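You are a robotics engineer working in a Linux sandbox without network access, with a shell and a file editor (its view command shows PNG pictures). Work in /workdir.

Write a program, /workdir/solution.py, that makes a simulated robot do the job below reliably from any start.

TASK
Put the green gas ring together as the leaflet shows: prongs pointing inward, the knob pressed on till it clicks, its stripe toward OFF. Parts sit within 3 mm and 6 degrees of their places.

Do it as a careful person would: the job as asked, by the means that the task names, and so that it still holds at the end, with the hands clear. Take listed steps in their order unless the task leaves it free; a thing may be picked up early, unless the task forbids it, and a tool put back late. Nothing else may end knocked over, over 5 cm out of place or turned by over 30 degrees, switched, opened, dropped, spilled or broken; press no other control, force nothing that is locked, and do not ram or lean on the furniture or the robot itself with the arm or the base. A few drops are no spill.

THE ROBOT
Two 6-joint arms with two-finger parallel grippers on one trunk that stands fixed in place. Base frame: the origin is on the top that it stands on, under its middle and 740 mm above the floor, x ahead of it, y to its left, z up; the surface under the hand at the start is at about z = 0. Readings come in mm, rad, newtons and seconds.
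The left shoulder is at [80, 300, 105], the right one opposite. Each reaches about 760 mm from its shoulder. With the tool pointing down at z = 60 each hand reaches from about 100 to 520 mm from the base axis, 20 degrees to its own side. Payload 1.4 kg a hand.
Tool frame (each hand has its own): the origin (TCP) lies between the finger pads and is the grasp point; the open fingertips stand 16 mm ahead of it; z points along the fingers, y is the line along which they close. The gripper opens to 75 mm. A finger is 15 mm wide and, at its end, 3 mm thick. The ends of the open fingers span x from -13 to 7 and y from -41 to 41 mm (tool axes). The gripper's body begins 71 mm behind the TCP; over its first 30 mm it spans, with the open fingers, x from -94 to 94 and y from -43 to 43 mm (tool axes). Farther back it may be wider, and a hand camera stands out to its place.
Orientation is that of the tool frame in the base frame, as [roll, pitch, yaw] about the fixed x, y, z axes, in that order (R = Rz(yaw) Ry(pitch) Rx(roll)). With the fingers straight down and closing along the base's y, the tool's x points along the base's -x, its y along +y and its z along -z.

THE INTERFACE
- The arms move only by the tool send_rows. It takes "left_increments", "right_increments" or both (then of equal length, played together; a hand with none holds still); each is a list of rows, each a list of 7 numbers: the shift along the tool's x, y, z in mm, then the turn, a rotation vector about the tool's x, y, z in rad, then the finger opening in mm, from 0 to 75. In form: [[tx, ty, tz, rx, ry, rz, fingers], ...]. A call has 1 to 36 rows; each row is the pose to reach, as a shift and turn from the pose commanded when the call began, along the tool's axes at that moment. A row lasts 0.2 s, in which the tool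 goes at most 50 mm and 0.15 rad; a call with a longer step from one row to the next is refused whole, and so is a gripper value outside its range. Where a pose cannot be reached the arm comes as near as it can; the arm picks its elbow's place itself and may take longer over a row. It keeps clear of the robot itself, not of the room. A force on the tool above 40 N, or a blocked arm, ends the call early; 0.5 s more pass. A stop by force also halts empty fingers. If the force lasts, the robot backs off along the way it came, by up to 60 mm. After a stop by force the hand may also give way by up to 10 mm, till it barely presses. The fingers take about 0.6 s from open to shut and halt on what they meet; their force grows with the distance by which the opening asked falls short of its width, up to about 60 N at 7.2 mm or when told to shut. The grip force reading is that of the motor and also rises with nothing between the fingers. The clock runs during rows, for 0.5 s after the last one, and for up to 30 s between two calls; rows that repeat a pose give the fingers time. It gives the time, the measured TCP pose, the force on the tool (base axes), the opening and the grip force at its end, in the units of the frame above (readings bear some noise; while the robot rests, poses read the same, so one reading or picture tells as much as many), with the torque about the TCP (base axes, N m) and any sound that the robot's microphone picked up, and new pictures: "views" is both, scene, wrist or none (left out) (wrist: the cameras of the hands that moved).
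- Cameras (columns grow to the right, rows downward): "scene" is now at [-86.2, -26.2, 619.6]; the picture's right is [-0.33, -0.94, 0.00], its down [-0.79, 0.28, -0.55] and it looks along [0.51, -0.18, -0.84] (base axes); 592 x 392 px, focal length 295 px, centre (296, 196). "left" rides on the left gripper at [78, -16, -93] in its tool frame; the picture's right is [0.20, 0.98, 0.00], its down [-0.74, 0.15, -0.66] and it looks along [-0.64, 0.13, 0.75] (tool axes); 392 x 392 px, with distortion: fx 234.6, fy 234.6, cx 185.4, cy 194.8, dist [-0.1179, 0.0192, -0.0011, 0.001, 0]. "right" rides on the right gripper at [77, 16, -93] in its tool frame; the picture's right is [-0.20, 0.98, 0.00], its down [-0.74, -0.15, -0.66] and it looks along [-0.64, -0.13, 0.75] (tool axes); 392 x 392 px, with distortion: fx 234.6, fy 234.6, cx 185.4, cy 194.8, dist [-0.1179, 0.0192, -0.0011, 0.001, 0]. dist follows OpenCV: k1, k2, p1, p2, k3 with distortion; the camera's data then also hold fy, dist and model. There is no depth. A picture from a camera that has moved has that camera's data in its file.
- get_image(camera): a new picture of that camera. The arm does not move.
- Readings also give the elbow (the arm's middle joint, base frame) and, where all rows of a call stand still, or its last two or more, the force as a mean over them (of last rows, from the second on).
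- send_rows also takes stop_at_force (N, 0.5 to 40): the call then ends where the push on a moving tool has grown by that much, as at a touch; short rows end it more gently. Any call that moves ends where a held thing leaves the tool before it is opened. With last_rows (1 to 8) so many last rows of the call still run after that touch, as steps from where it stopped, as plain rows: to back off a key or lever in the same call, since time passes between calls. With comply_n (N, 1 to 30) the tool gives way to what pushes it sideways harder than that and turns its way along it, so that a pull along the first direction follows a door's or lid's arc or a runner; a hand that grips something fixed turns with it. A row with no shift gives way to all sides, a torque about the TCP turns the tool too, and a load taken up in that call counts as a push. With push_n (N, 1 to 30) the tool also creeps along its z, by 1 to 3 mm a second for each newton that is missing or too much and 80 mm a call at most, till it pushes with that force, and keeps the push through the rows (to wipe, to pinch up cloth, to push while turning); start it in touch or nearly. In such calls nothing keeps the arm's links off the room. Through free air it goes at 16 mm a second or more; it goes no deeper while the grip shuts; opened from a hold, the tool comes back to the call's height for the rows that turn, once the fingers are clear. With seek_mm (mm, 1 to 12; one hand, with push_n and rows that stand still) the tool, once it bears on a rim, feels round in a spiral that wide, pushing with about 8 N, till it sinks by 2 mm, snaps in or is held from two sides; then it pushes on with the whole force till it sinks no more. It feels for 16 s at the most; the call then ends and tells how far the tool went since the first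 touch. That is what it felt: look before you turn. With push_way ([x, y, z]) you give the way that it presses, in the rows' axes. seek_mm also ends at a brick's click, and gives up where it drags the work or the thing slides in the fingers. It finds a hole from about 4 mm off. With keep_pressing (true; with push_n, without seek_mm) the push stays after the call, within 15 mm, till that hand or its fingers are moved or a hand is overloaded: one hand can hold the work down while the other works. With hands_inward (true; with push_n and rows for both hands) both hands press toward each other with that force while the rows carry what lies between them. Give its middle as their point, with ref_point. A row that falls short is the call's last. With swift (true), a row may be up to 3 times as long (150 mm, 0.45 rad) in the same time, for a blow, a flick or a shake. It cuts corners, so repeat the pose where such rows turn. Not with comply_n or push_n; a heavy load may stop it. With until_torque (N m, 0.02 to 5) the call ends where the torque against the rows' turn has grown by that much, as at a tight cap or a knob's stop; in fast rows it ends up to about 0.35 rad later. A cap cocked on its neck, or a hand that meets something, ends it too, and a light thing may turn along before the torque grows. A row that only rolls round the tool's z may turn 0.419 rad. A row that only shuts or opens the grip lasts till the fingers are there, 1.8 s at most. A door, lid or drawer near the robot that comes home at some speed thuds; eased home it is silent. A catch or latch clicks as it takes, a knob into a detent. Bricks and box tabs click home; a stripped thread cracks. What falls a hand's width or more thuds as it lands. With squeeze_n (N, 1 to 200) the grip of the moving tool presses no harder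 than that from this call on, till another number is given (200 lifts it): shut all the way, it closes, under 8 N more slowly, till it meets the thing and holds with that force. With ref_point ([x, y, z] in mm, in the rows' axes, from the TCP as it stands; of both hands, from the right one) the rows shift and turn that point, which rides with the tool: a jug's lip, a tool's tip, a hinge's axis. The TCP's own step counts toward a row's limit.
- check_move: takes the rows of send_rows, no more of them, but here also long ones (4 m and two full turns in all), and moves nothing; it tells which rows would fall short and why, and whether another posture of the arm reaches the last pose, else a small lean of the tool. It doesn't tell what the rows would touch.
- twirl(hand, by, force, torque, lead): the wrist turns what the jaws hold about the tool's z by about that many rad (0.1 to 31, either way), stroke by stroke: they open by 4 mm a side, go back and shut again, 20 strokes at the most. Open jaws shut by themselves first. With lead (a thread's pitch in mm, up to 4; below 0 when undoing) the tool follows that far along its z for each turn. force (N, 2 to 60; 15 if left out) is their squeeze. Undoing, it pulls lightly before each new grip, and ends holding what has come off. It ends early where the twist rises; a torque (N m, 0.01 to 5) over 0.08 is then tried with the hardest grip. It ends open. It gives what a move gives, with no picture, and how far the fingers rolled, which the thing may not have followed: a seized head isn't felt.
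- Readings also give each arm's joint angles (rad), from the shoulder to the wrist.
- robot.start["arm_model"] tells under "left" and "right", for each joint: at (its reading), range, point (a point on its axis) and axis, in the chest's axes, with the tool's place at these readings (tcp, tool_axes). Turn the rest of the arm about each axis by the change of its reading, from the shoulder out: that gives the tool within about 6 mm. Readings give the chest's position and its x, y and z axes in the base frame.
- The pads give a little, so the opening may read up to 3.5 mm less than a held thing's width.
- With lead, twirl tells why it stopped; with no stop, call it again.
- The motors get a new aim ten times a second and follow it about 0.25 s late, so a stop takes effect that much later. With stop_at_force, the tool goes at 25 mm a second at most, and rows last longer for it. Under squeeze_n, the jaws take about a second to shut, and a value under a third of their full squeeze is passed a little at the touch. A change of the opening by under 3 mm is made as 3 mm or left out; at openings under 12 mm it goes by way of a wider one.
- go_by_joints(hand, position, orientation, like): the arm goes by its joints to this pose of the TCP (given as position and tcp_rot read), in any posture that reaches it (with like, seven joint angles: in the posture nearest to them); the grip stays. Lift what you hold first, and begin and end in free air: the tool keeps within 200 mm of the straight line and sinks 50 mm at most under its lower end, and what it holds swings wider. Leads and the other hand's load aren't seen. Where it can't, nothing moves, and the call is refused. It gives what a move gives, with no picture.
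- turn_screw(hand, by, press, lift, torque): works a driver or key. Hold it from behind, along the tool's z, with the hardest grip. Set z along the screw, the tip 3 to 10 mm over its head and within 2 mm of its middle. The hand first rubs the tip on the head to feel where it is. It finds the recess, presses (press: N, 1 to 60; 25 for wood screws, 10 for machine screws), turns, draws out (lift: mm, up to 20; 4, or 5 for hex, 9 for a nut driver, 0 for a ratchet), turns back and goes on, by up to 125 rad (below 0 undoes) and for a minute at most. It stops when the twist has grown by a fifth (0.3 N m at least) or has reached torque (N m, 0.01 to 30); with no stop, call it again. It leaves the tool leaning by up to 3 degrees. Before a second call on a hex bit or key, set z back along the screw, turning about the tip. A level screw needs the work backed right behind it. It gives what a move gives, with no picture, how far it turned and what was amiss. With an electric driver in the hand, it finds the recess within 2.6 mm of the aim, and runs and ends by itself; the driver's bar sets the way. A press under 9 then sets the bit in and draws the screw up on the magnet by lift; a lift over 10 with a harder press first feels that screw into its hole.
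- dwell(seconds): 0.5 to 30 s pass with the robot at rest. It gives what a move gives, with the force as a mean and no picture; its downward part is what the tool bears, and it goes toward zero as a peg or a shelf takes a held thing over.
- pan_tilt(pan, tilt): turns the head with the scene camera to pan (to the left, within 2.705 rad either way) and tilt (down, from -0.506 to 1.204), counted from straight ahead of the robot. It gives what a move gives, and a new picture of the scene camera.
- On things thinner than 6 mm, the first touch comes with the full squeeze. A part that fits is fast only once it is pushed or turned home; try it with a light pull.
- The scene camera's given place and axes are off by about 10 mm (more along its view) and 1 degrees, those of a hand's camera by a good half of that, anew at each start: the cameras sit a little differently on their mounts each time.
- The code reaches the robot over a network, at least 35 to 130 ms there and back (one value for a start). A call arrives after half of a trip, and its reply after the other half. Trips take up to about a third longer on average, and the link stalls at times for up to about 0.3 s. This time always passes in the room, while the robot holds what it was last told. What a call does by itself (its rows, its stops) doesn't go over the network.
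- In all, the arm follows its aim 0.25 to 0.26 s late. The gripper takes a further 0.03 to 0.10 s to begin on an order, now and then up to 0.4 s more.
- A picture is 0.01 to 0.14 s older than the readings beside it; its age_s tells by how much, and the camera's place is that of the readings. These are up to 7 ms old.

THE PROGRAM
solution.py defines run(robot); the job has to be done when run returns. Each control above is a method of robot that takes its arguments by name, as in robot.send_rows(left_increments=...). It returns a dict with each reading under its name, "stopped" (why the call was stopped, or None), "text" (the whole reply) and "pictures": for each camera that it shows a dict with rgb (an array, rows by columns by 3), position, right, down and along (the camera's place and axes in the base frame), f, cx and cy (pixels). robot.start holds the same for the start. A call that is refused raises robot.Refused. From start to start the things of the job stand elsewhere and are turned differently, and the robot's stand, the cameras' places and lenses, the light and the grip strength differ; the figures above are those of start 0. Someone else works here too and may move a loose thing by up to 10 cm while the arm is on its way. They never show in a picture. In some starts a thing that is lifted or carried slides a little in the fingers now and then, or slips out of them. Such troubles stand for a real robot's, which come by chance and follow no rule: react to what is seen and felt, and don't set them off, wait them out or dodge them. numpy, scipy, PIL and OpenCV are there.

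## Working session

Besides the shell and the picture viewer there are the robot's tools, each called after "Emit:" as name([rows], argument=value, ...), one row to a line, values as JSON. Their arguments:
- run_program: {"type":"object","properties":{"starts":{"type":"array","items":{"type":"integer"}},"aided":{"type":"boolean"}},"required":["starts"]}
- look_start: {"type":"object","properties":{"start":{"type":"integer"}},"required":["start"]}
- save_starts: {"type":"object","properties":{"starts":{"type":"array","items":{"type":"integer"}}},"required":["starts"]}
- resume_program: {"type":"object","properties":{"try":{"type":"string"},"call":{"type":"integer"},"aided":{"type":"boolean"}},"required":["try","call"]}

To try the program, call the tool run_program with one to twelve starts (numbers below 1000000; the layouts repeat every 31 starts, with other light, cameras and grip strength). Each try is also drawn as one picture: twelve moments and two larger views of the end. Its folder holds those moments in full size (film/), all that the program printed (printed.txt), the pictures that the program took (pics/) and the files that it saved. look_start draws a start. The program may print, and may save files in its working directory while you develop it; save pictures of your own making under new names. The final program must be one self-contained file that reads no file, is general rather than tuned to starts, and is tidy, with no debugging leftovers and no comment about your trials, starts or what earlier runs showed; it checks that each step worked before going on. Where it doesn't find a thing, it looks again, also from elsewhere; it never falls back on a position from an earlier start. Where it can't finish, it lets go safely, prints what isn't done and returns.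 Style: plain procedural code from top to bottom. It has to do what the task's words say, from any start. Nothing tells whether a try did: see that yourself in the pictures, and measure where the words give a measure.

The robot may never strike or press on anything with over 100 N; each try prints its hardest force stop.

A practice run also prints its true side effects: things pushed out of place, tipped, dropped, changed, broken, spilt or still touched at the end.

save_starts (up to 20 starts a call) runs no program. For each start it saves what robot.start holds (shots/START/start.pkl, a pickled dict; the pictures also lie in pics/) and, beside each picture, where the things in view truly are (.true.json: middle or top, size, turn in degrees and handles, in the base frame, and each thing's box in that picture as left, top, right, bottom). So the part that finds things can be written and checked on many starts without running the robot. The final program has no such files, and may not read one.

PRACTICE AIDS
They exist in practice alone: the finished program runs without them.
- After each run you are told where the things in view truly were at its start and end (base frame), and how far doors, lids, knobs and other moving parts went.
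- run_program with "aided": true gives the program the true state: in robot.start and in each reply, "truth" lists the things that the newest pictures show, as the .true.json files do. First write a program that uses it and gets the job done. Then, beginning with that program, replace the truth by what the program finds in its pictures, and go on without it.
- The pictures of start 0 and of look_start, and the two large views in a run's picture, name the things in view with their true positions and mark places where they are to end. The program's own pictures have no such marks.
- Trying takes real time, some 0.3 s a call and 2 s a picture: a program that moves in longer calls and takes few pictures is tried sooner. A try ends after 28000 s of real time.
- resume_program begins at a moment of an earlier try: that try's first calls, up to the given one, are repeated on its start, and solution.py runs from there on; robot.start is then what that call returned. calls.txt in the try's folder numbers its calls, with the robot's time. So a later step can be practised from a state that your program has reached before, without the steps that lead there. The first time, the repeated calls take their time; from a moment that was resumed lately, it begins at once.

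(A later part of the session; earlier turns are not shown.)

```bash
cd /workdir; cat src/k_hand.py
```

```text
# ---------------------------------------------------------------------------
# Taking a part and putting it down, by what the hand's camera shows
# ---------------------------------------------------------------------------

SHIVER = np.array([0.6, 1.3, -1.3, 1.1, 1.1, 1.1]) * DEG
HOVER, KNOB_PUSH = 4.5, 30
WEDGED = pose(6 * UP, ry(12 * DEG))
ASIDE = [(0, 0), (0, 0), (2.2, 0), (-2.2, 0), (0, 2), (0, -2)]


def shiver(hand, poses, strengths):
    """Moves through poses with shivering joints, which undoes their friction; their sag is aimed off."""
    aims = []
    for i, (T, strength) in enumerate(zip(poses, strengths)):
        q = np.clip(joints_for(hand, T) + now["sag"][hand], LOWEST, HIGHEST)
        swing = SHIVER * np.minimum(1, np.minimum(q - LOWEST, HIGHEST - q) / np.abs(SHIVER))
        aims.append(forward(hand, q - (-1) ** i * strength * swing * np.clip(fold_gap(hand, q, span(hand)) / 15, 0.4, 1)))
    move(hand, line(now["aim"][hand], aims[0])[:-1] + aims)


def settle(hand, T, mm=0.8, point=(0, 0, 0)):
    """Brings a point of the tool to its place at T with a dying shiver, and learns the sag. False if it stays far off."""
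    sag, strengths = now["sag"][hand], np.r_[0, np.linspace(0.9, 0.1, 14), 0, 0]
    for _ in range(4):
        shiver(hand, [T] * len(strengths), strengths)
        now["sag"][hand] = np.clip(now["sag"][hand] + 0.5 * (joints_for(hand, T) - joints(hand)), -1.2 * DEG, 1.2 * DEG)
        miss = apply(T, point) - apply(tool(hand), point)
        trace("     settle", miss, now["sag"][hand] / DEG * [1, 1, 1, DEG, DEG, DEG], leeway(joints_for(hand, T)))
        if norm(miss * [1, 1, 0.4]) < mm:
            return True
    if norm(miss) > 4.5:
        now["sag"][hand] = sag
    return norm(miss) < 4.5


def slide(hand, shift, mm=4.0):
    """Shifts the tool in a straight line from where it is aimed."""
    T = true_tool(hand, inverse(hand, now["aim"][hand]))
    aims = [aim_for(hand, U) for U in line(T, pose(shift) @ T, mm)]
    move(hand, aims + aims[-1:])


def rack_near(shot, T):
    """The rack's slots look alike: this is T, or a place one slot along that fits the picture clearly better."""
    def merit(y):
        fit = locate(shot, loaded("rack"), inv(camera_of(shot)) @ T @ pose([0, y, 0]), spread(6, 6, 4, 1, 1, 2.5), tries=2)
        return (fit["merit"] if fit else 0) + 0.05 * (y == 0)

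    return T @ pose([0, max((0, SLOT_PITCH, -SLOT_PITCH), key=merit), 0])


def see_base(shot, base, afresh=False):
    """Where the stove or the rack is, as this picture shows it. If that is ill known, its own edges have to show clearly."""
    shot, slot = without_load(shot), "stove" if base == "stove" else "loose"
    if base == "rack":
        suppose(slot, rack_near(shot, where("rack")), on_table(6, 2.5))
    if base == "rack" or afresh:
        fit = sight_standing(shot, slot, loaded(base, weight=0.2), 0.4)
    else:
        fit = sight_standing(shot, slot, loaded(base), 0.23)
    if fit is None:
        raise Lost(base)
    note(base, place_of(slot))
    return camera_of(shot) @ fit["pose"]


def see_thing(shot, name, mm):
    """Where a part is, as this picture shows it, if it is within about mm of where it was."""
    site = things[name]
    if site["on"]:
        return see_base(shot, site["on"]) @ site["pose"]
    tilt, turn = (0.4, 1.5) if name in PRONGS else (0.001, 0.1 if kind_of(name)["round"] else 2 * mm)
    suppose("loose", site["pose"], spread(mm, mm, 3, tilt, tilt, turn))
    fit = sight_standing(shot, "loose", shape_of(name), 0.25 if name in PRONGS else 0.3 + 0.025 * mm)
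    if fit is None:
        raise Lost(name)
    note(name, pose([*place_of("loose")[:2, 3], site["pose"][2, 3]], place_of("loose")[:3, :3]))
    if name == "knob" and turned_round(shot, fit["pose"]):
        raise Lost(name)
    return camera_of(shot) @ fit["pose"]


def turned_round(shot, T):
    """Whether the knob at T (camera frame) shows its stripe at the wrong end of the fin."""
    points = np.array([[[(s * x, y, 26.9) for y in np.linspace(-2.5, 2.5, 7)] for x in range(5, 13)] for s in (1, -1)])
    grey = sample(brightness(shot, shape_of("knob"), 0.6), project(shot, apply(T, points)).reshape(16, 7, 2))
    stripe, plain = np.median(grey.max(1).reshape(2, 8), axis=1)
    return stripe < plain and unit(inv(T)[:3, 3] - 26.9 * UP)[2] > 0.35


def holding(hand):
    return reading(hand, "gripper_width") > 0.45 * now["held"][hand]["grip"]["width"]


def edge_on(held):
    return held["grip"]["width"] == PRONG_THICKNESS


def see_held(hand, site, pressed=False):
    """Updates where the part sits in the hand, and gives the pose of the site under it, from a new picture."""
    held, shot, blockers = now["held"][hand], snap(hand), []
    if not holding(hand):
        raise Setback(f"the {held['name']} has left the fingers")
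    base = see_base(shot, site["on"]) if site["on"] else np.eye(4)
    behind = inv(camera_of(shot)) @ base
    if not edge_on(held):
        if site["on"]:
            own = apply(inv(mount(hand)) @ held["pose"], held["shape"]["triangles"])
            shot["free"] = shot["free"] & ~lined(shot, loaded(site["on"]), behind, [own])
            blockers = [apply(behind, loaded(site["on"])["triangles"])]
        follow_part(shot, held, blockers, pressed)
    elif site["on"]:
        follow_prong(shot, held, behind @ site["pose"])
    return base @ site["pose"]


def follow_part(shot, held, blockers, pressed):
    """Fits the held part where it was in the fingers and farther off; it has slid if that explains the picture better."""
    hand = shot["hand"]
    doubt = held["doubt"] + (in_fingers(held, 0.5, 0.7) if pressed else in_fingers(held, 0.15, 0.15))
    wide = doubt + in_fingers(held, 0.8, 3.5) + spread(0, 0, 5, 0, 0, 0)
    fit, slid = (locate(shot, held["shape"], inv(mount(hand)) @ held["pose"], covariance, blockers) for covariance in (doubt, wide))
    trace("   held", held["name"], *[f["share"] if f else None for f in (fit, slid)])
    if slid and slid["merit"] > max(0.45, fit["share"] + 0.03 if fit else 0):
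        trace("SLID", held["name"], twist_to(inv(mount(hand)) @ held["pose"], slid["pose"]))
        fit, doubt = slid, wide
    if fit and fit["merit"] > 0.35:
        held.update(pose=mount(hand) @ fit["pose"], doubt=np.linalg.inv(np.linalg.inv(doubt) + 0.5 * fit["information"]))


def in_fingers(held, mm, degrees):
    """The covariance of a held part's pose, which the pads leave free mainly within their plane."""
    A = adjoint(inv(held["pose"]))
    across, twist = min(mm, 0.6), min(degrees, 2.5 if held["name"] == "dish" else 1.0)
    return A @ spread(mm, across, mm, twist, degrees, twist) @ A.T


def approach(name, site, choices):
    """Goes to look at a part from above the first of these legs' grips that the robot finds in reach; or gives None."""
    for leg in choices[:8]:
        hand, grip = leg["hand"], leg["grip"]
        park(other(hand))
        set_fingers(hand, grip["opening"])
        hold, leave = (in_room(s) @ pose(R=rz(turn)) @ grip["pose"]
                       for s, turn in ((things[name], leg["turn"]), (site, leg["last_turn"])))
        near = pose(rise_at(name, things[name], grip)) @ hold
        inward = pose(4 * unit((foot(hand) - hold[:3, 3]) * [1, 1, 0]) - 2 * UP)
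        if not can_stand(hand, pose(rise_at(name, site, grip)) @ leave, leave):
            now["failures"].append((hand, joints_for(hand, leave)))
        elif not travel(hand, raised(hand, joints_for(hand, near), 35), [aim_for(hand, T) for T in (near, inward @ hold)]):
            now["failures"].append((hand, joints_for(hand, hold)))
        else:
            return leg
    if len(now["failures"]) > 40:
        raise Setback(f"no way to take the {name}")
    return None


def take(name, leg, site):
    hand, grip = leg["hand"], pose(R=rz(leg["turn"])) @ leg["grip"]["pose"]
    T, rise = where(name), rise_at(name, things[name], leg["grip"])
    now["stance"] = hand, joints_for(hand, T @ grip)
    for _ in range(4):
        settle(hand, pose(rise) @ T @ grip, 0.8)
        T = see_thing(snap(hand), name, 3)
        miss = twist_to(pose(rise) @ T @ grip, tool(hand))
        if norm(miss[:2]) < 1.2 and norm(miss[3:]) < 1.2 * DEG:
            break
    for _ in range(3):
        shift = (T @ grip)[:3, 3] - tool(hand)[:3, 3]
        if abs(shift[2]) > 0.6:
            slide(hand, shift * [0, 0, 1])
    for _ in range(3):
        T = see_thing(snap(hand), name, 1.5)
        off = twist_to(tool(hand), T @ grip)
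        trace("grip", name, off)
        if norm(off[:3]) < 2.4 or norm(off[:3]) > 10:
            break
        settle(hand, T @ grip, 1.2)
    if norm(off[:3]) > 3.5:
        raise Setback(f"the fingers do not come round the {name}")
    set_fingers(hand, 0)
    width = reading(hand, "gripper_width")
    if width < 1.4 or abs(width - leg["grip"]["width"]) > 3.8:
        raise Lost(name)
    inside = nudge(np.eye(4), off * [1, 0, 1, 0, 1, name == "knob" and leg["grip"]["width"] > 20]) @ inv(grip)
    source = dict(pose=things[name]["seat"], on=things[name]["on"])
    held = now["held"][hand] = dict(name=name, shape=shape_of(name), grip=leg["grip"], pose=inside, target=site,
                                    sites=[site, source] if source["on"] else [site], snaps=now["snaps"],
                                    slid=0.0, sure=True, felt=False, looks=0, loosened=0.0 if source["on"] else 8.0)
    held["doubt"] = in_fingers(held, 1.2, 1.5)
    if edge_on(held):
        begin_prong(held)
    forget(name)
    slide(hand, rise + 3 * UP)
    see_held(hand, source)


def slid_by(held):
    return (inv(held["pose"]) - held["grip"]["pose"])[2, 3]


def hangs_loose(held):
    """Whether a prong has slid so far that it may have swung round in the fingers."""
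    return edge_on(held) and slid_by(held) > 15


def carry(hand, site):
    """Brings the held part over a site and gives its place there, turned as suits the arm."""
    held = now["held"][hand]
    name, grip = held["name"], dict(held["grip"], pose=inv(held["pose"]))
    held["felt"] = False
    park(other(hand))
    for _, turn in stances(hand, name, site, [grip], 0)[0][:8]:
        seat = site["pose"] @ pose(R=rz(turn))
        hold = in_room(dict(site, pose=seat)) @ grip["pose"]
        near = pose(rise_at(name, site, grip)) @ hold
        now["stance"] = hand, joints_for(hand, hold)
        if travel(hand, raised(hand, joints_for(hand, near), 25), [aim_for(hand, T) for T in (near, hold)]):
            return dict(site, pose=seat)
    raise Setback(f"no way to carry the {name}")


def see_miss(hand, site, pressed=False):
    """The site's pose and how far the held part is from it, as a new picture shows them."""
    seat = see_held(hand, site, pressed)
    return seat, twist_to(seat, tool(hand) @ now["held"][hand]["pose"])


def hover(hand, seat, point, mm):
    """Settles the held part at a point in the seat's frame."""
    inside = now["held"][hand]["pose"]
    return settle(hand, seat @ pose(point) @ inv(inside), mm, inside[:3, 3])


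def creep(hand, seat, start, end):
    """Shivers the held part from one point in the seat's frame to another; gives how far from the seat the readings have it."""
    inside = now["held"][hand]["pose"]
    points = [start] * 3 + list(np.linspace(start, end, int(np.clip(abs(end[2] - start[2]) / 0.9, 2, 24)))) + [end] * 3
    shiver(hand, [seat @ pose(point) @ inv(inside) for point in points], [0.6] * (len(points) - 3) + [0.4, 0.2, 0])
    return twist_to(seat, tool(hand) @ inside)


def feel_length(hand, seat, height):
    """Lowers the prong's foot from that height onto the seat's rim, which tells for sure how far it has slid."""
    held = now["held"][hand]
    hover(hand, seat, [-7, 3.5, height], 2)
    press(hand, 2)
    slid = twist_to(seat, tool(hand) @ held["gripped"])[2] - KINDS["prong"]["entry"]
    trace("FELT", slid, held["slid"])
    slide(hand, (8 if slid > -6 else 24) * UP)
    if slid > -6:
        held.update(pose=held["gripped"] @ pose(-slid * UP), felt=True, loosened=held["loosened"] + max(slid, 0))
        begin_prong(held)
    return slid > -6


def line_up(hand, site):
    """Holds the part just over its place. Gives the place's pose, and whether the part has got there."""
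    held = now["held"][hand]
    low = kind_of(held["name"])["entry"] + HOVER
    for look in range(8):
        seat, miss = see_miss(hand, site)
        trace("align", held["name"], miss)
        if held["slid"] > 5:
            if not feel_length(hand, seat, low + 5):
                break
        elif abs(miss[2] - low) < 4 and norm(miss[:2]) < 1.2 + 0.3 * look and norm(miss[3:] * [1, 1, 0.5]) < (0.7 + 0.2 * look) * DEG:
            return seat, True
        elif miss[2] > low + 22 or norm(miss[:2]) > 5 or (look < 2 and miss[2] > low + 5 and not held["sure"]):
            hover(hand, seat, (low + 12) * UP, 3)
        elif not hover(hand, seat, low * UP, 1.2):
            break
    return seat, False


def press(hand, force, **options):
    """Lowers the tool till it pushes straight down with that force."""
    T = tool(hand)
    way = twist_to(aim_for(hand, T), aim_for(hand, pose(-UP) @ T))[:3]
    call("send_rows", **rows_to(hand, [now["aim"][hand]] * (3 if options else 14)), push_n=force,
         push_way=list(map(float, way)), **options)
    trace("press", now["reading"]["text"].split("\n"), reading(hand, "contact_force"))
    take_aim(hand)


def let_go(hand, site):
    held = now["held"].pop(hand)
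    grip = held["grip"]
    set_fingers(hand, min(grip["opening"], grip["width"] + (14 if grip["width"] < 60 else 7)))
    note(held["name"], site["pose"], site["on"])
    if grip["width"] == LEG_WIDTH:
        slide(hand, -18 * tool(hand)[:3, 2])
    slide(hand, (grip["clear"] + 2 - 0.7 * max(slid_by(held), 0)) * UP)


def rock(hand, seat, miss, deep):
    """A prong that has swung in the fingers jams on its way in; rocking it upright lets it sink that deep."""
    held = now["held"][hand]
    inside = held["pose"]
    for lean in (8, -6):
        held["pose"] = inside @ pose(R=ry(lean * DEG))
        miss = creep(hand, seat, miss[:3], [*miss[:2], -3])
        trace("rock", lean, miss)
        if miss[2] < deep:
            return miss
    held["pose"] = inside
    return creep(hand, seat, miss[:3], miss[:3])


def goes_home(hand, site, seat):
    """Shivers the part into its seat, and presses the knob till it clicks. False if it stays on the rim or does not click."""
    held = now["held"][hand]
    entry = kind_of(held["name"])["entry"]
    miss, deep = (entry + HOVER) * UP, 0.45 * entry + 0.5
    for depth in (entry - 8, -3):
        miss = creep(hand, seat, miss[:3], [*miss[:2], depth])
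        trace("sink", held["name"], miss)
        if miss[2] > entry - 2:
            break
    if held["name"] == "knob" and miss[2] < 6.5:
        for options in ({"seek_mm": 3}, {}):
            press(hand, KNOB_PUSH, **options)
            if now["snaps"] > held["snaps"]:
                trace("after", "knob", np.zeros(6))
                return True
    if not edge_on(held):
        _, miss = see_miss(hand, site, True)
    elif deep < miss[2] < entry - 2:
        miss = rock(hand, seat, miss, deep)
    trace("after", held["name"], miss)
    return held["name"] != "knob" and miss[2] < deep and norm(miss[:2]) < 6.5 and norm(miss[3:5]) < 7 * DEG


def put(hand, site):
    """Sets the held part down. On the stove or rack it is aimed a little aside after misses."""
    site, held = carry(hand, site), now["held"][hand]
    if not site["on"]:
        see_held(hand, site)
        settle(hand, pose(8 * UP) @ site["pose"] @ inv(held["pose"]), 3)
        press(hand, 2)
        return let_go(hand, site)
    for attempt, aside in enumerate(ASIDE):
        seat, there = line_up(hand, site)
        if there and goes_home(hand, site, seat @ pose([*aside, 0])):
            return let_go(hand, site)
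        stuck = twist_to(seat, tool(hand) @ held["pose"])[:3]
        free = creep(hand, seat, stuck, stuck + (kind_of(held["name"])["entry"] + HOVER) * UP)
        held.update(loosened=held["loosened"] + 1.5, evidence=None)
        if attempt and hangs_loose(held):
            break
        if edge_on(held) and attempt in (0, 3):
            feel_length(hand, seat, free[2])
    raise Setback(f"the {held['name']} does not go into its place")


def see_placed(shot, name, site):
    """The fit of a part at a site on the stove or rack, with how far it is from there; None if that is out of sight."""
    base = inv(camera_of(shot)) @ see_base(shot, site["on"])
    blockers = [apply(base, loaded(site["on"], name)["triangles"])]
    fit = locate(shot, shape_of(name), base @ site["pose"], spread(2, 2, 3, 3, 3, 0.1 if kind_of(name)["round"] else 4), blockers)
    if fit is None or fit["amount"] < 25:
        return None
    if name in PRONGS and (wedged := locate(shot, shape_of(name), base @ site["pose"] @ WEDGED, spread(2, 1.5, 3, 2, 4, 2), blockers)):
        fit = wedged if wedged["share"] > fit["share"] + 0.08 else fit
    fit["miss"] = twist_to(base @ site["pose"], fit["pose"])
    trace("placed", name, fit["share"], int(fit["amount"]), fit["miss"])
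    return fit


def check_placed(name, shot):
    """Makes sure that a part sits as it should, looking from elsewhere as long as there is doubt."""
    site, fits = things[name], []
    for look in range(3):
        shot = shot if shot and not look else look_at_site(name, site)
        if shot and (fit := see_placed(shot, name, site)):
            if fit["share"] > 0.33 and np.abs(fit["miss"][:3]).max() < 3 and norm(fit["miss"][3:5]) < 5 * DEG:
                return
            fits.append(fit)
    if len(fits) < 2:
        return
    best = max(fits, key=lambda fit: fit["share"])
    if best["share"] < 0.33:
        raise Lost(name)
    note(name, site["pose"], site["on"], best["miss"] * [1, 1, 1, 0, name in PRONGS, 0])
    if site["on"] == "stove":
        now["amiss"].add(name)
    raise Setback(f"the {name} does not sit right")
```

```bash
cd /workdir; cat src/k_a_prong.py src/l_find.py
```

```text
# ---------------------------------------------------------------------------
# How a prong sits in the fingers. The camera sees it edge on, where only its corners show how far it has slid
# ---------------------------------------------------------------------------

SLID, STRAYED, PITCHED = np.meshgrid(np.arange(-3, 22.1, 0.5), np.arange(-4, 4.1, 0.5), np.arange(-6, 6.1, 0.5) * DEG, indexing="ij")
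SLIDES = SLID[:, 0, 0]
CORNER_WEIGHTS = (3.5, 3.5, 1.5, 2, 2, 1.5, 1.5)
CORNER_X, CORNER_Z = np.meshgrid(np.arange(-10, 10.1, 0.5), np.arange(-28, 9.1, 0.5), indexing="ij")


def corner_map(shot, T, slid, k, rim):
    """The log odds that corner k of the prong at T (camera frame) is shifted by CORNER_X and CORNER_Z; None if it is hidden.

    A corner shows as a step in brightness across the prong's thickness, with even iron on its inner side.
    """
    corner, lowered = PRONG_OUTLINE[k], T @ pose(-slid * UP)
    eye = inv(lowered)[[0, 2], 3]
    ends = [PRONG_OUTLINE[(k + s) % 7] for s in (-1, 1)
            if unit(eye - corner) @ (s * unit(PRONG_OUTLINE[(k + s) % 7] - corner)[::-1] * [1, -1]) > 0.08]
    across = np.linspace(-2, 2, 5)
    across = across[~hidden(apply(lowered, [(corner[0], y, corner[1]) for y in across]), apply(lowered, shape_of("prong")["triangles"]))]
    if not ends or len(across) < 2:
        return None
    x, z = corner[0] + CORNER_X, corner[1] + CORNER_Z
    if corner[1] == 0:
        x, z = x + 0.6 * np.sign(corner[0]) * np.clip(rim - z, -1, 1), np.maximum(z, rim)
    X = apply(T, np.stack(np.broadcast_arrays(x[..., None], across, z[..., None]), -1)).reshape(-1, 3)
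    seen = np.float32(~hidden(X, shot["fingers"]) & in_picture(shot, X)).reshape(-1, len(across))
    uv, ways = project(shot, X), [np.diff(project(shot, apply(lowered, [(p[0], 0, p[1]) for p in (corner, end)])), axis=0) for end in ends]

    def profile(way, pixels):
        colours = sample(shot["smooth"], uv[:, None] + unit(way) * pixels[:, None]).reshape(*seen.shape, len(pixels), 3)
        return (colours * seen[..., None, None]).sum(1) / np.maximum(seen.sum(1), 1)[:, None, None]

    inside = np.array([profile(way, np.linspace(1.6, np.clip(norm(way[0]) - 1.2, 1.7, 7), 5)) for way in ways])
    tone = np.log((inside.mean((0, 2)) + 4) / (shot["iron"] + 4))
    over = profile(max(ways, key=norm), np.arange(-2.25, 2.3, 0.75))
    steps = ((over[:, 2:] - over[:, :-2]) ** 2).sum(2)
    merit = (bell(np.maximum(tone.mean(1) - 0.3, 0) / 0.15, (tone[:, 2] - tone[:, 0]) / 0.15)
             * steps[:, 2] / (steps[:, 2] + 4 * inside.var(2).sum(2).mean(0) + 100) * steps[:, 2] / (steps.max(1) + 1e-6))
    merit = gaussian_filter(maximum_filter(merit.reshape(x.shape), (1, 2)), 0.7)
    return np.minimum(seen.sum(1) / 3, 1).reshape(x.shape) * np.log((0.1 + merit) / 0.3)


def slide_evidence(shot, T, pad, slid, rim):
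    """The log odds that a picture gives to each way of sitting in the fingers."""
    fingers = moved(fingers_shape(shot["opening"]), inv(mount(shot["hand"])))
    smooth = cv2.GaussianBlur(shot["rgb"].astype(np.float32), (0, 0), 0.5)
    on_fingers = above_gripper() & ~widened(np.uint8(~covered(shot, fingers, np.eye(4), 0)), 3)
    shot = dict(shot, free=above_gripper(), fingers=fingers["triangles"], smooth=smooth, iron=np.median(smooth[on_fingers], axis=0))
    total = np.zeros(SLID.shape)
    for k, (x, z) in enumerate(PRONG_OUTLINE - pad[[0, 2]]):
        if (odds := corner_map(shot, T, slid, k, rim)) is not None:
            cells = [2 * (STRAYED + z * PITCHED - CORNER_X.min()), 2 * (-SLID - x * PITCHED - CORNER_Z.min())]
            total += CORNER_WEIGHTS[k] * map_coordinates(odds, cells, order=1, mode="nearest")
    return total


def begin_prong(held):
    """Takes the prong's present pose in the fingers as the one from which its slide is counted."""
    held.update(gripped=held["pose"], slid=0.0, chances=bell(SLIDES + 0.5), evidence=None, sure=True)


def follow_prong(shot, held, seat):
    """Updates where the prong sits in the fingers, over a seat (camera frame). What has been felt there outweighs pictures."""
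    T, pad = inv(mount(shot["hand"])) @ held["gripped"], apply(inv(held["gripped"]), 10 * UP)
    evidence = slide_evidence(shot, T, pad, held["slid"], SOCKET_DEPTH - (inv(seat) @ T)[2, 3])
    held["looks"] += 1
    loosened = np.maximum(SLID, 0) + held["loosened"]
    usual = bell(STRAYED / (0.5 + 0.05 * loosened), PITCHED / (0.5 + 0.09 * loosened) / DEG)
    usual /= usual.sum((1, 2), keepdims=True)
    before = gaussian_filter(held["chances"] / held["chances"].sum(), 0.6)
    further = np.cumsum(before) / np.cumsum(before).sum()
    before = bell(SLIDES) if held["felt"] else before + (0.2 if held["looks"] < 3 else 0.04) * further
    chances = before * (usual * np.exp(evidence)).sum((1, 2))
    near = bell((SLIDES - SLIDES[gaussian_filter(chances, 2).argmax()]) / 2.5) * chances
    slid = near @ SLIDES / near.sum()
    if held["evidence"] is not None and abs(slid - held["slid"]) < 2:
        evidence = (evidence + held["evidence"]) / 2
    weights = bell((SLID - slid) / 0.7) * usual * np.exp(evidence)
    strayed, pitched = (np.average(values, weights=weights) for values in (STRAYED, PITCHED))
    shift = pose(pad + [strayed, 0, -slid], ry(pitched)) @ pose(-pad)
    held.update(pose=held["gripped"] @ shift, slid=slid, chances=chances, evidence=evidence,
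                sure=chances[np.abs(SLIDES - slid) < 3].sum() > 0.9 * chances.sum())
    trace("   prong", slid, shift[0, 3], pitched / DEG, held["sure"])


# ---------------------------------------------------------------------------
# Finding things: the head's camera suggests places, and a hand's camera confirms them
# ---------------------------------------------------------------------------

# Against the table, as logarithms: the least and most brightness, and the least and most of blue over red.
LOOKS = {"dish": (-1.3, -0.2, 0.15, 0.8), "ring": (-1.2, 0.3, -2.0, -0.45), "head": (-0.4, 0.6, -0.03, 0.12),
         "cap": (-1.5, -0.35, -0.06, 0.1), "knob": (-2.2, -0.45, -0.06, 0.12)}


def robot_balls(eye):
    """The mast and both arms with their loads, but for the limb that carries this camera."""
    balls = [(-30, 0, 0, 45)] + [(*apply(MAST, [-35, 0, z]), 50) for z in range(50, 400, 25) if eye]
    for hand in SIDE:
        (shoulder, elbow, wrist, roller), T = links(hand, joints(hand))
        base = foot(hand) * [1, 1, 0]
        balls += [(*(base + [x, y, 0]), 16) for x in (-18, 0, 18) for y in range(-84, 85, 14)]
        balls += [(*p, 34) for p in np.linspace(base + 20 * UP, shoulder, 5)]
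        balls += [(*p, r) for p, r in zip(np.linspace(shoulder, elbow, 12), np.linspace(34, 54, 12))]
        if hand != eye:
            balls += [(*p, 38) for p in [*np.linspace(elbow, wrist, 10), roller]]
            balls += [(*apply(T, ball[:3]), max(ball[3], 18)) for ball in carried_balls(hand)]
    return np.array(balls)


def beside_robot(shot, camera):
    mask, balls = np.zeros(shot["rgb"].shape[:2], np.uint8), robot_balls(shot.get("hand"))
    for X, radius in zip(apply(inv(camera), balls[:, :3]), balls[:, 3]):
        if X[2] > max(radius, 0.45 * norm(X)):
            cv2.circle(mask, tuple(project(shot, X).round().astype(int)), int(radius * shot["f"] / X[2]), 1, -1)
    return mask == 0


def close_shot(hand):
    shot = without_load(snap(hand))
    return dict(shot, camera=camera_of(shot), free=shot["free"] & beside_robot(shot, camera_of(shot)))


def survey():
    """Pictures of the whole table from the hands and the head, with the arms folded, each time another way, and then upright."""
    folded, shots = folded_posture((OUTWARD, 0.0, -0.6, 0.6)[now["surveys"] % 4]), []
    now["surveys"] += 1
    for postures in ([folded], [folded_posture(BACKWARD), upright_posture(BACKWARD)]):
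        for hand, q in product(SIDE, postures):
            rest(hand, q)
        shots = shots or [close_shot(hand) for hand in SIDE]
        for pan in (-0.75, 0.0, 0.75):
            shot = dict(call("pan_tilt", pan=pan, tilt=0.95)["pictures"]["scene"])
            shot["camera"] = pose(shot["position"], np.array([shot["right"], shot["down"], shot["along"]]).T)
            shots.append(dict(shot, free=beside_robot(shot, shot["camera"])))
    return shots[::-1]


def look_at(point, distance=240, along=np.zeros(3)):
    """A picture of a point from the nearest hand that can see it, each time from somewhere else; or None."""
    now["looks"] += 1
    for hand in sorted(SIDE, key=lambda h: norm(point - foot(h)) + 200 * (h in now["held"])):
        if viewpoints(hand, point, distance):
            park(other(hand))
            calibrate(hand)
            if any(travel(hand, q) for q in viewpoints(hand, point, distance, now["looks"], along)[:8]):
                return close_shot(hand)
    return None


def look_at_site(name, site):
    """A close picture of a part's site; a prong is seen face on."""
    T = in_room(site)
    return look_at(apply(T, [0, 0, 20]), 190, T[:3, 1] * (name in PRONGS))


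def calibrate(hand):
    """Learns the camera's mount from the fingers, and the joints' offsets from unlike views of the stove."""
    if hand in now["calibrated"]:
        return
    forget_arm(hand)
    for opening in (20, 75):
        set_fingers(hand, opening)
        sight_fingers(snap(hand))
    seen = []
    for q in viewpoints(hand, apply(where("stove"), [-20, 0, 60]), 210, now["looks"]):
        if len(seen) < 3 and all(abs(q[5] - p[5]) > 0.6 for p in seen) and travel(hand, q):
            see_base(snap(hand), "stove", afresh=True)
            seen.append(q)
    now["calibrated"].add(hand)


def settled_fit(shot, shape, T, covariance):
    """The fit of a shape near T (base frame), with its pose put back flat on the table."""
    fit = locate(shot, shape, inv(shot["camera"]) @ T, covariance, tries=3)
    if fit:
        U = shot["camera"] @ fit["pose"]
        eye, middle = shot["camera"][:3, 3], U[:3, 3]
        fit["place"] = flat(*(eye + (middle - eye) * eye[2] / (eye[2] - middle[2]))[:2], yaw_of(U))
    return fit


def stove_in(shot, thorough):
    """The stove's fit in a picture from the head, or None. It is sought near what looks green, or all over the table."""
    centre, radius = np.array([300.0, 0.0]), 700
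    if not thorough:
        places = grid_round(centre, radius, 6) + 30 * UP
        X = apply(inv(shot["camera"]), places)
        u, v = project(shot, X[in_picture(shot, X)]).round().astype(int).T
        red, green, blue = np.log(shot["rgb"][v, u] + 4.0).T
        greens = places[in_picture(shot, X)][(green - red > 0.3) & (green - blue > 0) & (green - blue < 0.4)]
        if (greens[:, 0] < 600).sum() < 8:
            return None
        centre, radius = np.median(greens[greens[:, 0] < 600], axis=0), 230
    found = scan(shot, loaded("stove"), centre, radius, np.arange(-75, 76, 5) * DEG, 6)
    fits = [settled_fit(shot, loaded("stove"), T, spread(8, 8, 8, 1.5, 1.5, 3)) for _, T in found]
    return max([fit for fit in fits if fit and fit["share"] > 0.5], key=evidence, default=None)


def evidence(fit):
    return fit["share"] * min(fit["amount"], 120)


def find_stove():
    """Finds the stove and, the first time, what stands round it."""
    shots = survey()
    fits = [fit for shot in shots if (fit := stove_in(shot, False))] or [fit for shot in shots if (fit := stove_in(shot, True))]
    if not fits:
        raise Lost("stove")
    T = max(fits, key=evidence)["place"]
    trace("  stove", [int(100 * f["share"]) for f in fits])
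    note("stove", T)
    suppose("stove", T, on_table(14, 2))
    if "frame" not in room:
        room.update(frame=T, back=150)
        obstacles["leaflet"] = leaning_box(T @ pose([135, 0, 0]), -330, 330)
        find_leaflet(shots, 25)
        for names in (["rack"], list(LOOKS)):
            for _, name, place in best_apart([s for shot in shots for s in spot(shot, names, T[:3, 3], 560)]):
                note(name, place)
        widen_fence()
    now["lost"].discard("stove")
    if shot := look_at(apply(T, [-20, 0, 60])):
        see_base(shot, "stove", afresh=True)


def apart_from(shot, names):
    """The same picture with the pixels of these things left out."""
    covers = [covered(shot, shape_of(name), inv(shot["camera"]) @ where(name), 2) for name in names]
    return dict(shot, free=shot["free"] & ~np.any(covers, axis=0))


def find_leaflet(shots, pad):
    """Makes the leaflet behind the stove an obstacle, if one of these pictures shows it."""
    stove, found = where("stove"), []
    for shot in shots:
        shot = apart_from(shot, [name for name in things if name in obstacles and name != "leaflet"])
        for score, T in scan(shot, BASES["leaflet"], apply(stove, [190, 0, 0]), 190, yaw_of(stove) + np.arange(-18, 19, 3) * DEG, 6)[:2]:
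            fit = settled_fit(shot, BASES["leaflet"], T, spread(5, 5, 6, 1, 1, 2))
            if fit and score + fit["share"] > 0.88:
                found.append((score + fit["share"], fit["place"]))
    if found:
        T = max(found, key=lambda f: f[0])[1]
        trace("  leaflet", T[:2, 3])
        things["leaflet"] = dict(pose=T, on=None)
        obstacles["leaflet"] = leaning_box(T @ pose([-pad, 0, 0]), -210 - pad, 210 + pad)
        room["back"] = (inv(room["frame"]) @ T)[0, 3]
    widen_fence()
    return bool(found)


def measure_leaflet():
    """Takes a closer look at the leaflet."""
    T = where("leaflet") if "leaflet" in things else where("stove") @ pose([190, 0, 0])
    for _ in range(3):
        shot = look_at(apply(T, [20, -50, 45]), 320)
        if shot and find_leaflet([shot], 8):
            break
    now["lost"].discard("leaflet")


def widen_fence():
    """Sets the fence round all places that the kit has been seen at."""
    room["kit"] += [apply(where(name), circle(radius_of(name), 0, 8)) for name in things if name in obstacles and name != "leaflet"]
    sideways = apply(inv(room["frame"]), np.vstack(room["kit"]))[:, 1]
    fence(room["frame"], room["back"], min(sideways.min(), -300), max(sideways.max(), 300))


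def unlikeness(shot, name, T):
    """How far the colours on and round a part at T (camera frame) are from those of that part on the bare table."""
    body = covered(shot, shape_of(name), T, 0).astype(np.uint8)
    size = np.sqrt(body.sum())
    inside = ~widened(1 - body, 1) & shot["free"]
    around = widened(body, int(3 + size / 6)) & ~widened(body, int(2 + size / 20)) & shot["free"]
    if inside.sum() < 0.4 * body.sum() or around.sum() < 8:
        return 1.0
    colours = np.log(shot["rgb"] + 4.0)
    table = np.median(colours[around], axis=0)
    part, near = np.median(colours[inside], axis=0) - table, colours[around] - table
    darkest, brightest, reddest, bluest = LOOKS[name]

    def beyond(value, low, high):
        return max(low - value, value - high, 0)

    return (0.6 * np.mean((np.abs(near.mean(1)) > 0.25) | (np.ptp(near, axis=1) > 0.12))
            + 0.3 * beyond(part.mean(), darkest, brightest) + 2 * beyond(part[2] - part[0], reddest, bluest)
            + 2 * beyond(table[0] - table[2], -0.14, 0.18))


def shown(shot, shape, fit):
    """How much a fit counts: less if much of the shape is out of sight."""
    return min(1, 0.3 + fit["amount"] / visible_edges(shot, shape, fit["pose"], cropped=False)["weight"].sum())


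def spot(shot, names, centre, radius):
    """(rating, name, pose) for the places where a picture seems to show one of these things on the table."""
    shot = apart_from(shot, [name for name, site in things.items() if name in obstacles and name not in names
                             and site["on"] not in names and (name not in LOOKS or site["on"])])
    fixed = [obstacles[name] for name in ("stove", "leaflet", "wall", "mast's foot", *SIDE)]
    found = []
    for name in names:
        shape = loaded(name) if name == "rack" else shape_of(name)
        yaws, step = {"rack": (np.arange(0, 360, 12), 8), "knob": (np.arange(0, 360, 45), 4)}.get(name, ([0], 4))
        for _, T in scan(shot, shape, centre, radius, np.multiply(yaws, DEG), step):
            fit = settled_fit(shot, shape, T, spread(step, step, 4, 1, 1, 180 / len(yaws) if len(yaws) > 1 else 0.1))
            if fit and name == "knob" and turned_round(shot, fit["pose"]):
                fit = settled_fit(shot, shape, fit["place"] @ pose(R=rz(np.pi)), spread(2, 2, 4, 1, 1, 8))
            if fit and gaps(fit["place"][None, :3, 3] + 30 * UP, 0, fixed).min() > -25:
                rating = fit["share"] * shown(shot, shape, fit)
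                found.append((rating - (unlikeness(shot, name, fit["pose"]) if name in LOOKS else 0), name, fit["place"]))
    return sorted([sighting for sighting in found if sighting[0] > 0.25], key=lambda sighting: -sighting[0])


def best_apart(sightings):
    """The best sighting of each thing, where no better one of another thing lies."""
    best = []
    for rating, name, T in sorted(sightings, key=lambda sighting: -sighting[0]):
        if all(name != n and norm((T - U)[:3, 3]) > 0.9 * (radius_of(name) + radius_of(n)) for _, n, U in best):
            best.append((rating, name, T))
    return best


def rivals(name):
    """The things that are looked for together, so that none is taken for another."""
    held = [h["name"] for h in now["held"].values()]
    return [name] if name == "rack" else [n for n in LOOKS if n not in held and (n == name or not on_stove(n))]


def places_to_look(name):
    """Where it was last; what new pictures suggest; what the arms hide from the head; and then all round the stove."""
    stove, last = where("stove")[:3, 3], now["last place"].get(name)
    if last is not None:
        yield from (last, last)
    shots = survey()
    sightings = [s for shot in shots for s in spot(shot, rivals(name), stove, 620)]
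    yield from [T[:3, 3] for rating, n, T in best_apart(sightings) if n == name and rating > 0.4]
    eye = shots[0]["camera"][:3, 3]
    hidden_places = [eye + (foot(hand) * [1, 1, 0] + z * UP - eye) * eye[2] / (eye[2] - z) for hand in SIDE for z in (150, 350)]
    places = [p for p in hidden_places if norm(p - stove) < 560] + [T[:3, 3] for _, n, T in sightings if n == name][:4]
    places += sorted(grid_round(stove, 520, 170), key=lambda p: norm(p - (stove if last is None else last)))
    for i, place in enumerate(places):
        if gaps(place[None], 0, [obstacles["wall"]])[0] > 80 and all(norm(place - p) > 60 for p in places[:i]):
            yield place


def found_at(name, site):
    """Looks for a part at a site on the stove."""
    for _ in range(2):
        shot = look_at_site(name, site)
        fit = shot and see_placed(shot, name, site)
        if fit and fit["share"] > 0.42 and norm(fit["miss"][:2]) < 4 and fit["miss"][2] < 10:
            now["lost"].discard(name)
            note(name, site["pose"], site["on"])
            check_placed(name, shot)
            return True
    return False


def find(name):
    """Searches for the rack or a loose part till a hand's camera shows it clearly."""
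    if name in ORDER[:4] and norm((now["last place"].get(name, np.inf) - where("stove")[:3, 3])[:2]) < 25:
        if found_at(name, dict(pose=kind_of(name)["seats"][0], on="stove")):
            return
    for place in places_to_look(name):
        for _ in range(3):
            shot = look_at(place)
            sightings = best_apart(spot(shot, rivals(name), place, 260)) if shot else []
            trace("  spot", name, " ".join(f"{n} {r:.2f}" for r, n, _ in sightings))
            for rating, n, T in sightings:
                if rating > 0.46 and (n == name or n not in things or norm((where(n) - T)[:3, 3]) < 140):
                    note(n, T)
                    now["lost"].discard(n)
            if name not in now["lost"]:
                return widen_fence()
            place = next((T[:3, 3] for _, n, T in sightings if n == name), None)
            if place is None:
                break
    raise Setback(f"the {name} is nowhere to be seen")


# ---------------------------------------------------------------------------
# Finding a prong that may lie anyhow, by its dark outline in pictures from several sides
# ---------------------------------------------------------------------------

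PRONG_MIDDLE = np.array([4.0, 0.0, 42.0])
PRONG_POINTS = np.array([(x, 0, z) for x, z in product(np.arange(-8, 50, 5.3), np.arange(2.5, 68, 5.25))
                         if cv2.pointPolygonTest(np.float32(PRONG_OUTLINE), (x, z), True) > 1]) - PRONG_MIDDLE


def iron_map(shot):
    """1 where a picture is about as dark and colourless as the fingers, 0 where a known thing explains that, else -1."""
    colours = np.log(cv2.GaussianBlur(shot["rgb"].astype(np.float32), (0, 0), 0.7) + 10)
    fingers = above_gripper() & covered(shot, fingers_shape(shot["opening"]), inv(mount(shot["hand"])), 0)
    dark, usual = (np.median(colours[pixels], axis=0) for pixels in (fingers, shot["free"]))
    iron = np.clip(((dark + usual).mean() / 2 - colours.mean(2)) / 0.15, -1, 1)
    iron = np.minimum(iron, np.clip((0.2 - np.ptp(colours - dark, axis=2)) / 0.06, -1, 1))
    for name in set(things) & set(obstacles) - {"stove", "rack", "dish"}:
        iron[covered(shot, shape_of(name), inv(shot["camera"]) @ where(name), 4) & (iron > 0)] = 0
    return np.float32(iron * shot["free"])


def iron_at(shot, iron, points):
    return cv2.remap(iron, np.float32(project(shot, apply(inv(shot["camera"]), points))), None, cv2.INTER_LINEAR)


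def outlined_prongs(shots, place):
    """Unlike poses near a place in which a prong covers much iron in all these pictures and sinks into nothing."""
    rng, maps, height_over = np.random.default_rng(0), [iron_map(shot) for shot in shots], relief("", pose(place))
    grid = grid_round(place, 150, 4)[:, None] + np.arange(2, 130, 4)[:, None] * UP
    seeds = grid[sum(iron_at(shot, cv2.dilate(iron, np.ones((3, 3))), grid) for shot, iron in zip(shots, maps)) > 1.5]
    seeds = seeds[height_over(seeds) > -10]
    if len(seeds) < 10:
        return []

    def rate(middles, turns, blur):
        R = turns.as_matrix()
        points, total = middles[:, None] + PRONG_POINTS @ R.transpose(0, 2, 1), 0
        for shot, iron in zip(shots, maps):
            facing = np.abs((R[:, :, 1] * unit(middles - shot["camera"][:3, 3])).sum(1))
            total += (0.3 + facing) * np.maximum(iron_at(shot, cv2.GaussianBlur(iron, (0, 0), blur), points).mean(1), -0.5)
        return total + 0.15 * np.clip(height_over(points.reshape(-1, 3)), -10, 0).reshape(len(R), -1).mean(1)

    middles, turns = rng.choice(seeds, 30000), Rotation.random(30000, rng)
    for keep, size in ((600, 4), (300, 3), (150, 2), (80, 1.4), (60, 1), (40, 0.6)):
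        best = np.argsort(-rate(middles, turns, size))[:keep].repeat(30)
        jitter = size * rng.normal(size=(len(best), 6)) * (np.arange(len(best)) % 30 > 0)[:, None]
        middles, turns = middles[best] + jitter[:, :3], Rotation.from_rotvec(2.5 * DEG * jitter[:, 3:]) * turns[best]
        best = np.arange(0, len(best), 30) + rate(middles, turns, size).reshape(-1, 30).argmax(1)
        middles, turns = middles[best], turns[best]
    ratings, chosen = rate(middles, turns, 1), []
    for i in np.argsort(-ratings)[:(ratings > 0.5).sum()]:
        if all(norm(middles[i] - middles[j]) + 40 * (turns[i] * turns[j].inv()).magnitude() > 8 for j in chosen):
            chosen.append(i)
    trace("  outlined", len(seeds), ratings[chosen[:5]])
    return [pose(middles[i], turns[i].as_matrix()) @ pose(-PRONG_MIDDLE) for i in chosen[:5]]


def measured_prong(shots, T):
    """How well the edges in these pictures agree with a prong near T, and the pose that they give together."""
    shape, noise = moved(shape_of("prong"), pose(-PRONG_MIDDLE)), spread(1.3, 1.3, 1.3, 1, 1, 1)
    T = T @ pose(PRONG_MIDDLE)
    stove = apply(where("stove") @ pose(-UP), BASES["stove"]["triangles"])
    for size in (4, 3, 2, 1.3):
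        fits = [locate(shot, shape, inv(shot["camera"]) @ T, spread(*[size] * 6), [apply(inv(shot["camera"]), stove)], 3)
                for shot in shots]
        information, pull = np.linalg.inv(spread(*[3 * size] * 6)), np.zeros(6)
        for shot, fit in zip(shots, fits):
            if fit and fit["share"] > 0.3:
                weight = fit["information"] @ np.linalg.inv(np.eye(6) + noise @ fit["information"])
                information, pull = information + weight, pull + weight @ twist_to(T, shot["camera"] @ fit["pose"])
        T = nudge(T, np.linalg.solve(information, pull))
    merits = [fit["merit"] * shown(shot, shape, fit) if fit else 0 for shot, fit in zip(shots, fits)]
    trace("  measured", np.array(merits), T[:3, 3], T[2, :3])
    return np.mean(merits), T @ pose(-PRONG_MIDDLE)


def note_prong(name, T):
    """Records a prong as standing in a slot or socket, or else as lying at T."""
    now["lost"].discard(name)
    for site in free_sites():
        miss = twist_to(in_room(site), T)
        if norm(miss[:3]) < 9 and norm(miss[3:]) < 12 * DEG:
            note(name, site["pose"], site["on"])
            return check_placed(name, None)
    normal, middle = T[:3, 1] * np.sign(T[2, 1]), apply(T, PRONG_MIDDLE)
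    for height in np.add((0, PLATE_TOP), PRONG_THICKNESS / 2):
        if normal[2] > np.cos(5 * DEG) and abs(middle[2] - height) < 5:
            T = pose([*middle[:2], height], rot(np.cross(normal, UP)) @ T[:3, :3]) @ pose(-PRONG_MIDDLE)
    note(name, T)


def prong_near(name, place):
    """The merit and pose of the likeliest prong in new pictures of a place."""
    height = PLATE_TOP * (gaps(place[None], 0, [obstacles["stove"]])[0] < 10)
    obstacles[name, "perhaps"] = box(pose(place), [-70, -70, 0], [70, 70, height + 65])
    shots = [look_at(place + (height + 15) * UP, 230, rz(now["looks"] * 60 * DEG)[:, 0]) for _ in range(3)]
    shots = [shot for shot in shots if shot]
    found = [measured_prong(shots, T) for T in outlined_prongs(shots, place)] if len(shots) > 1 else []
    return max(found, key=lambda f: f[0], default=(0, None))


def find_prong(name):
    """Searches outward from where it was last; a doubtful find gets more looks, aimed right at it."""
    last = now["last place"][name]
    for place in [last, *sorted(grid_round(last, 260, 170), key=lambda p: norm(p - last))[1:]]:
        found = [prong_near(name, place)]
        while len(found) < 3 and 0.25 < found[-1][0] < 0.66:
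            found.append(prong_near(name, apply(found[-1][1], PRONG_MIDDLE) * [1, 1, 0]))
        merit, T = max(found, key=lambda f: f[0])
        if merit > 0.37:
            return note_prong(name, T)
    raise Hopeless(f"the {name} has fallen out of sight")
```

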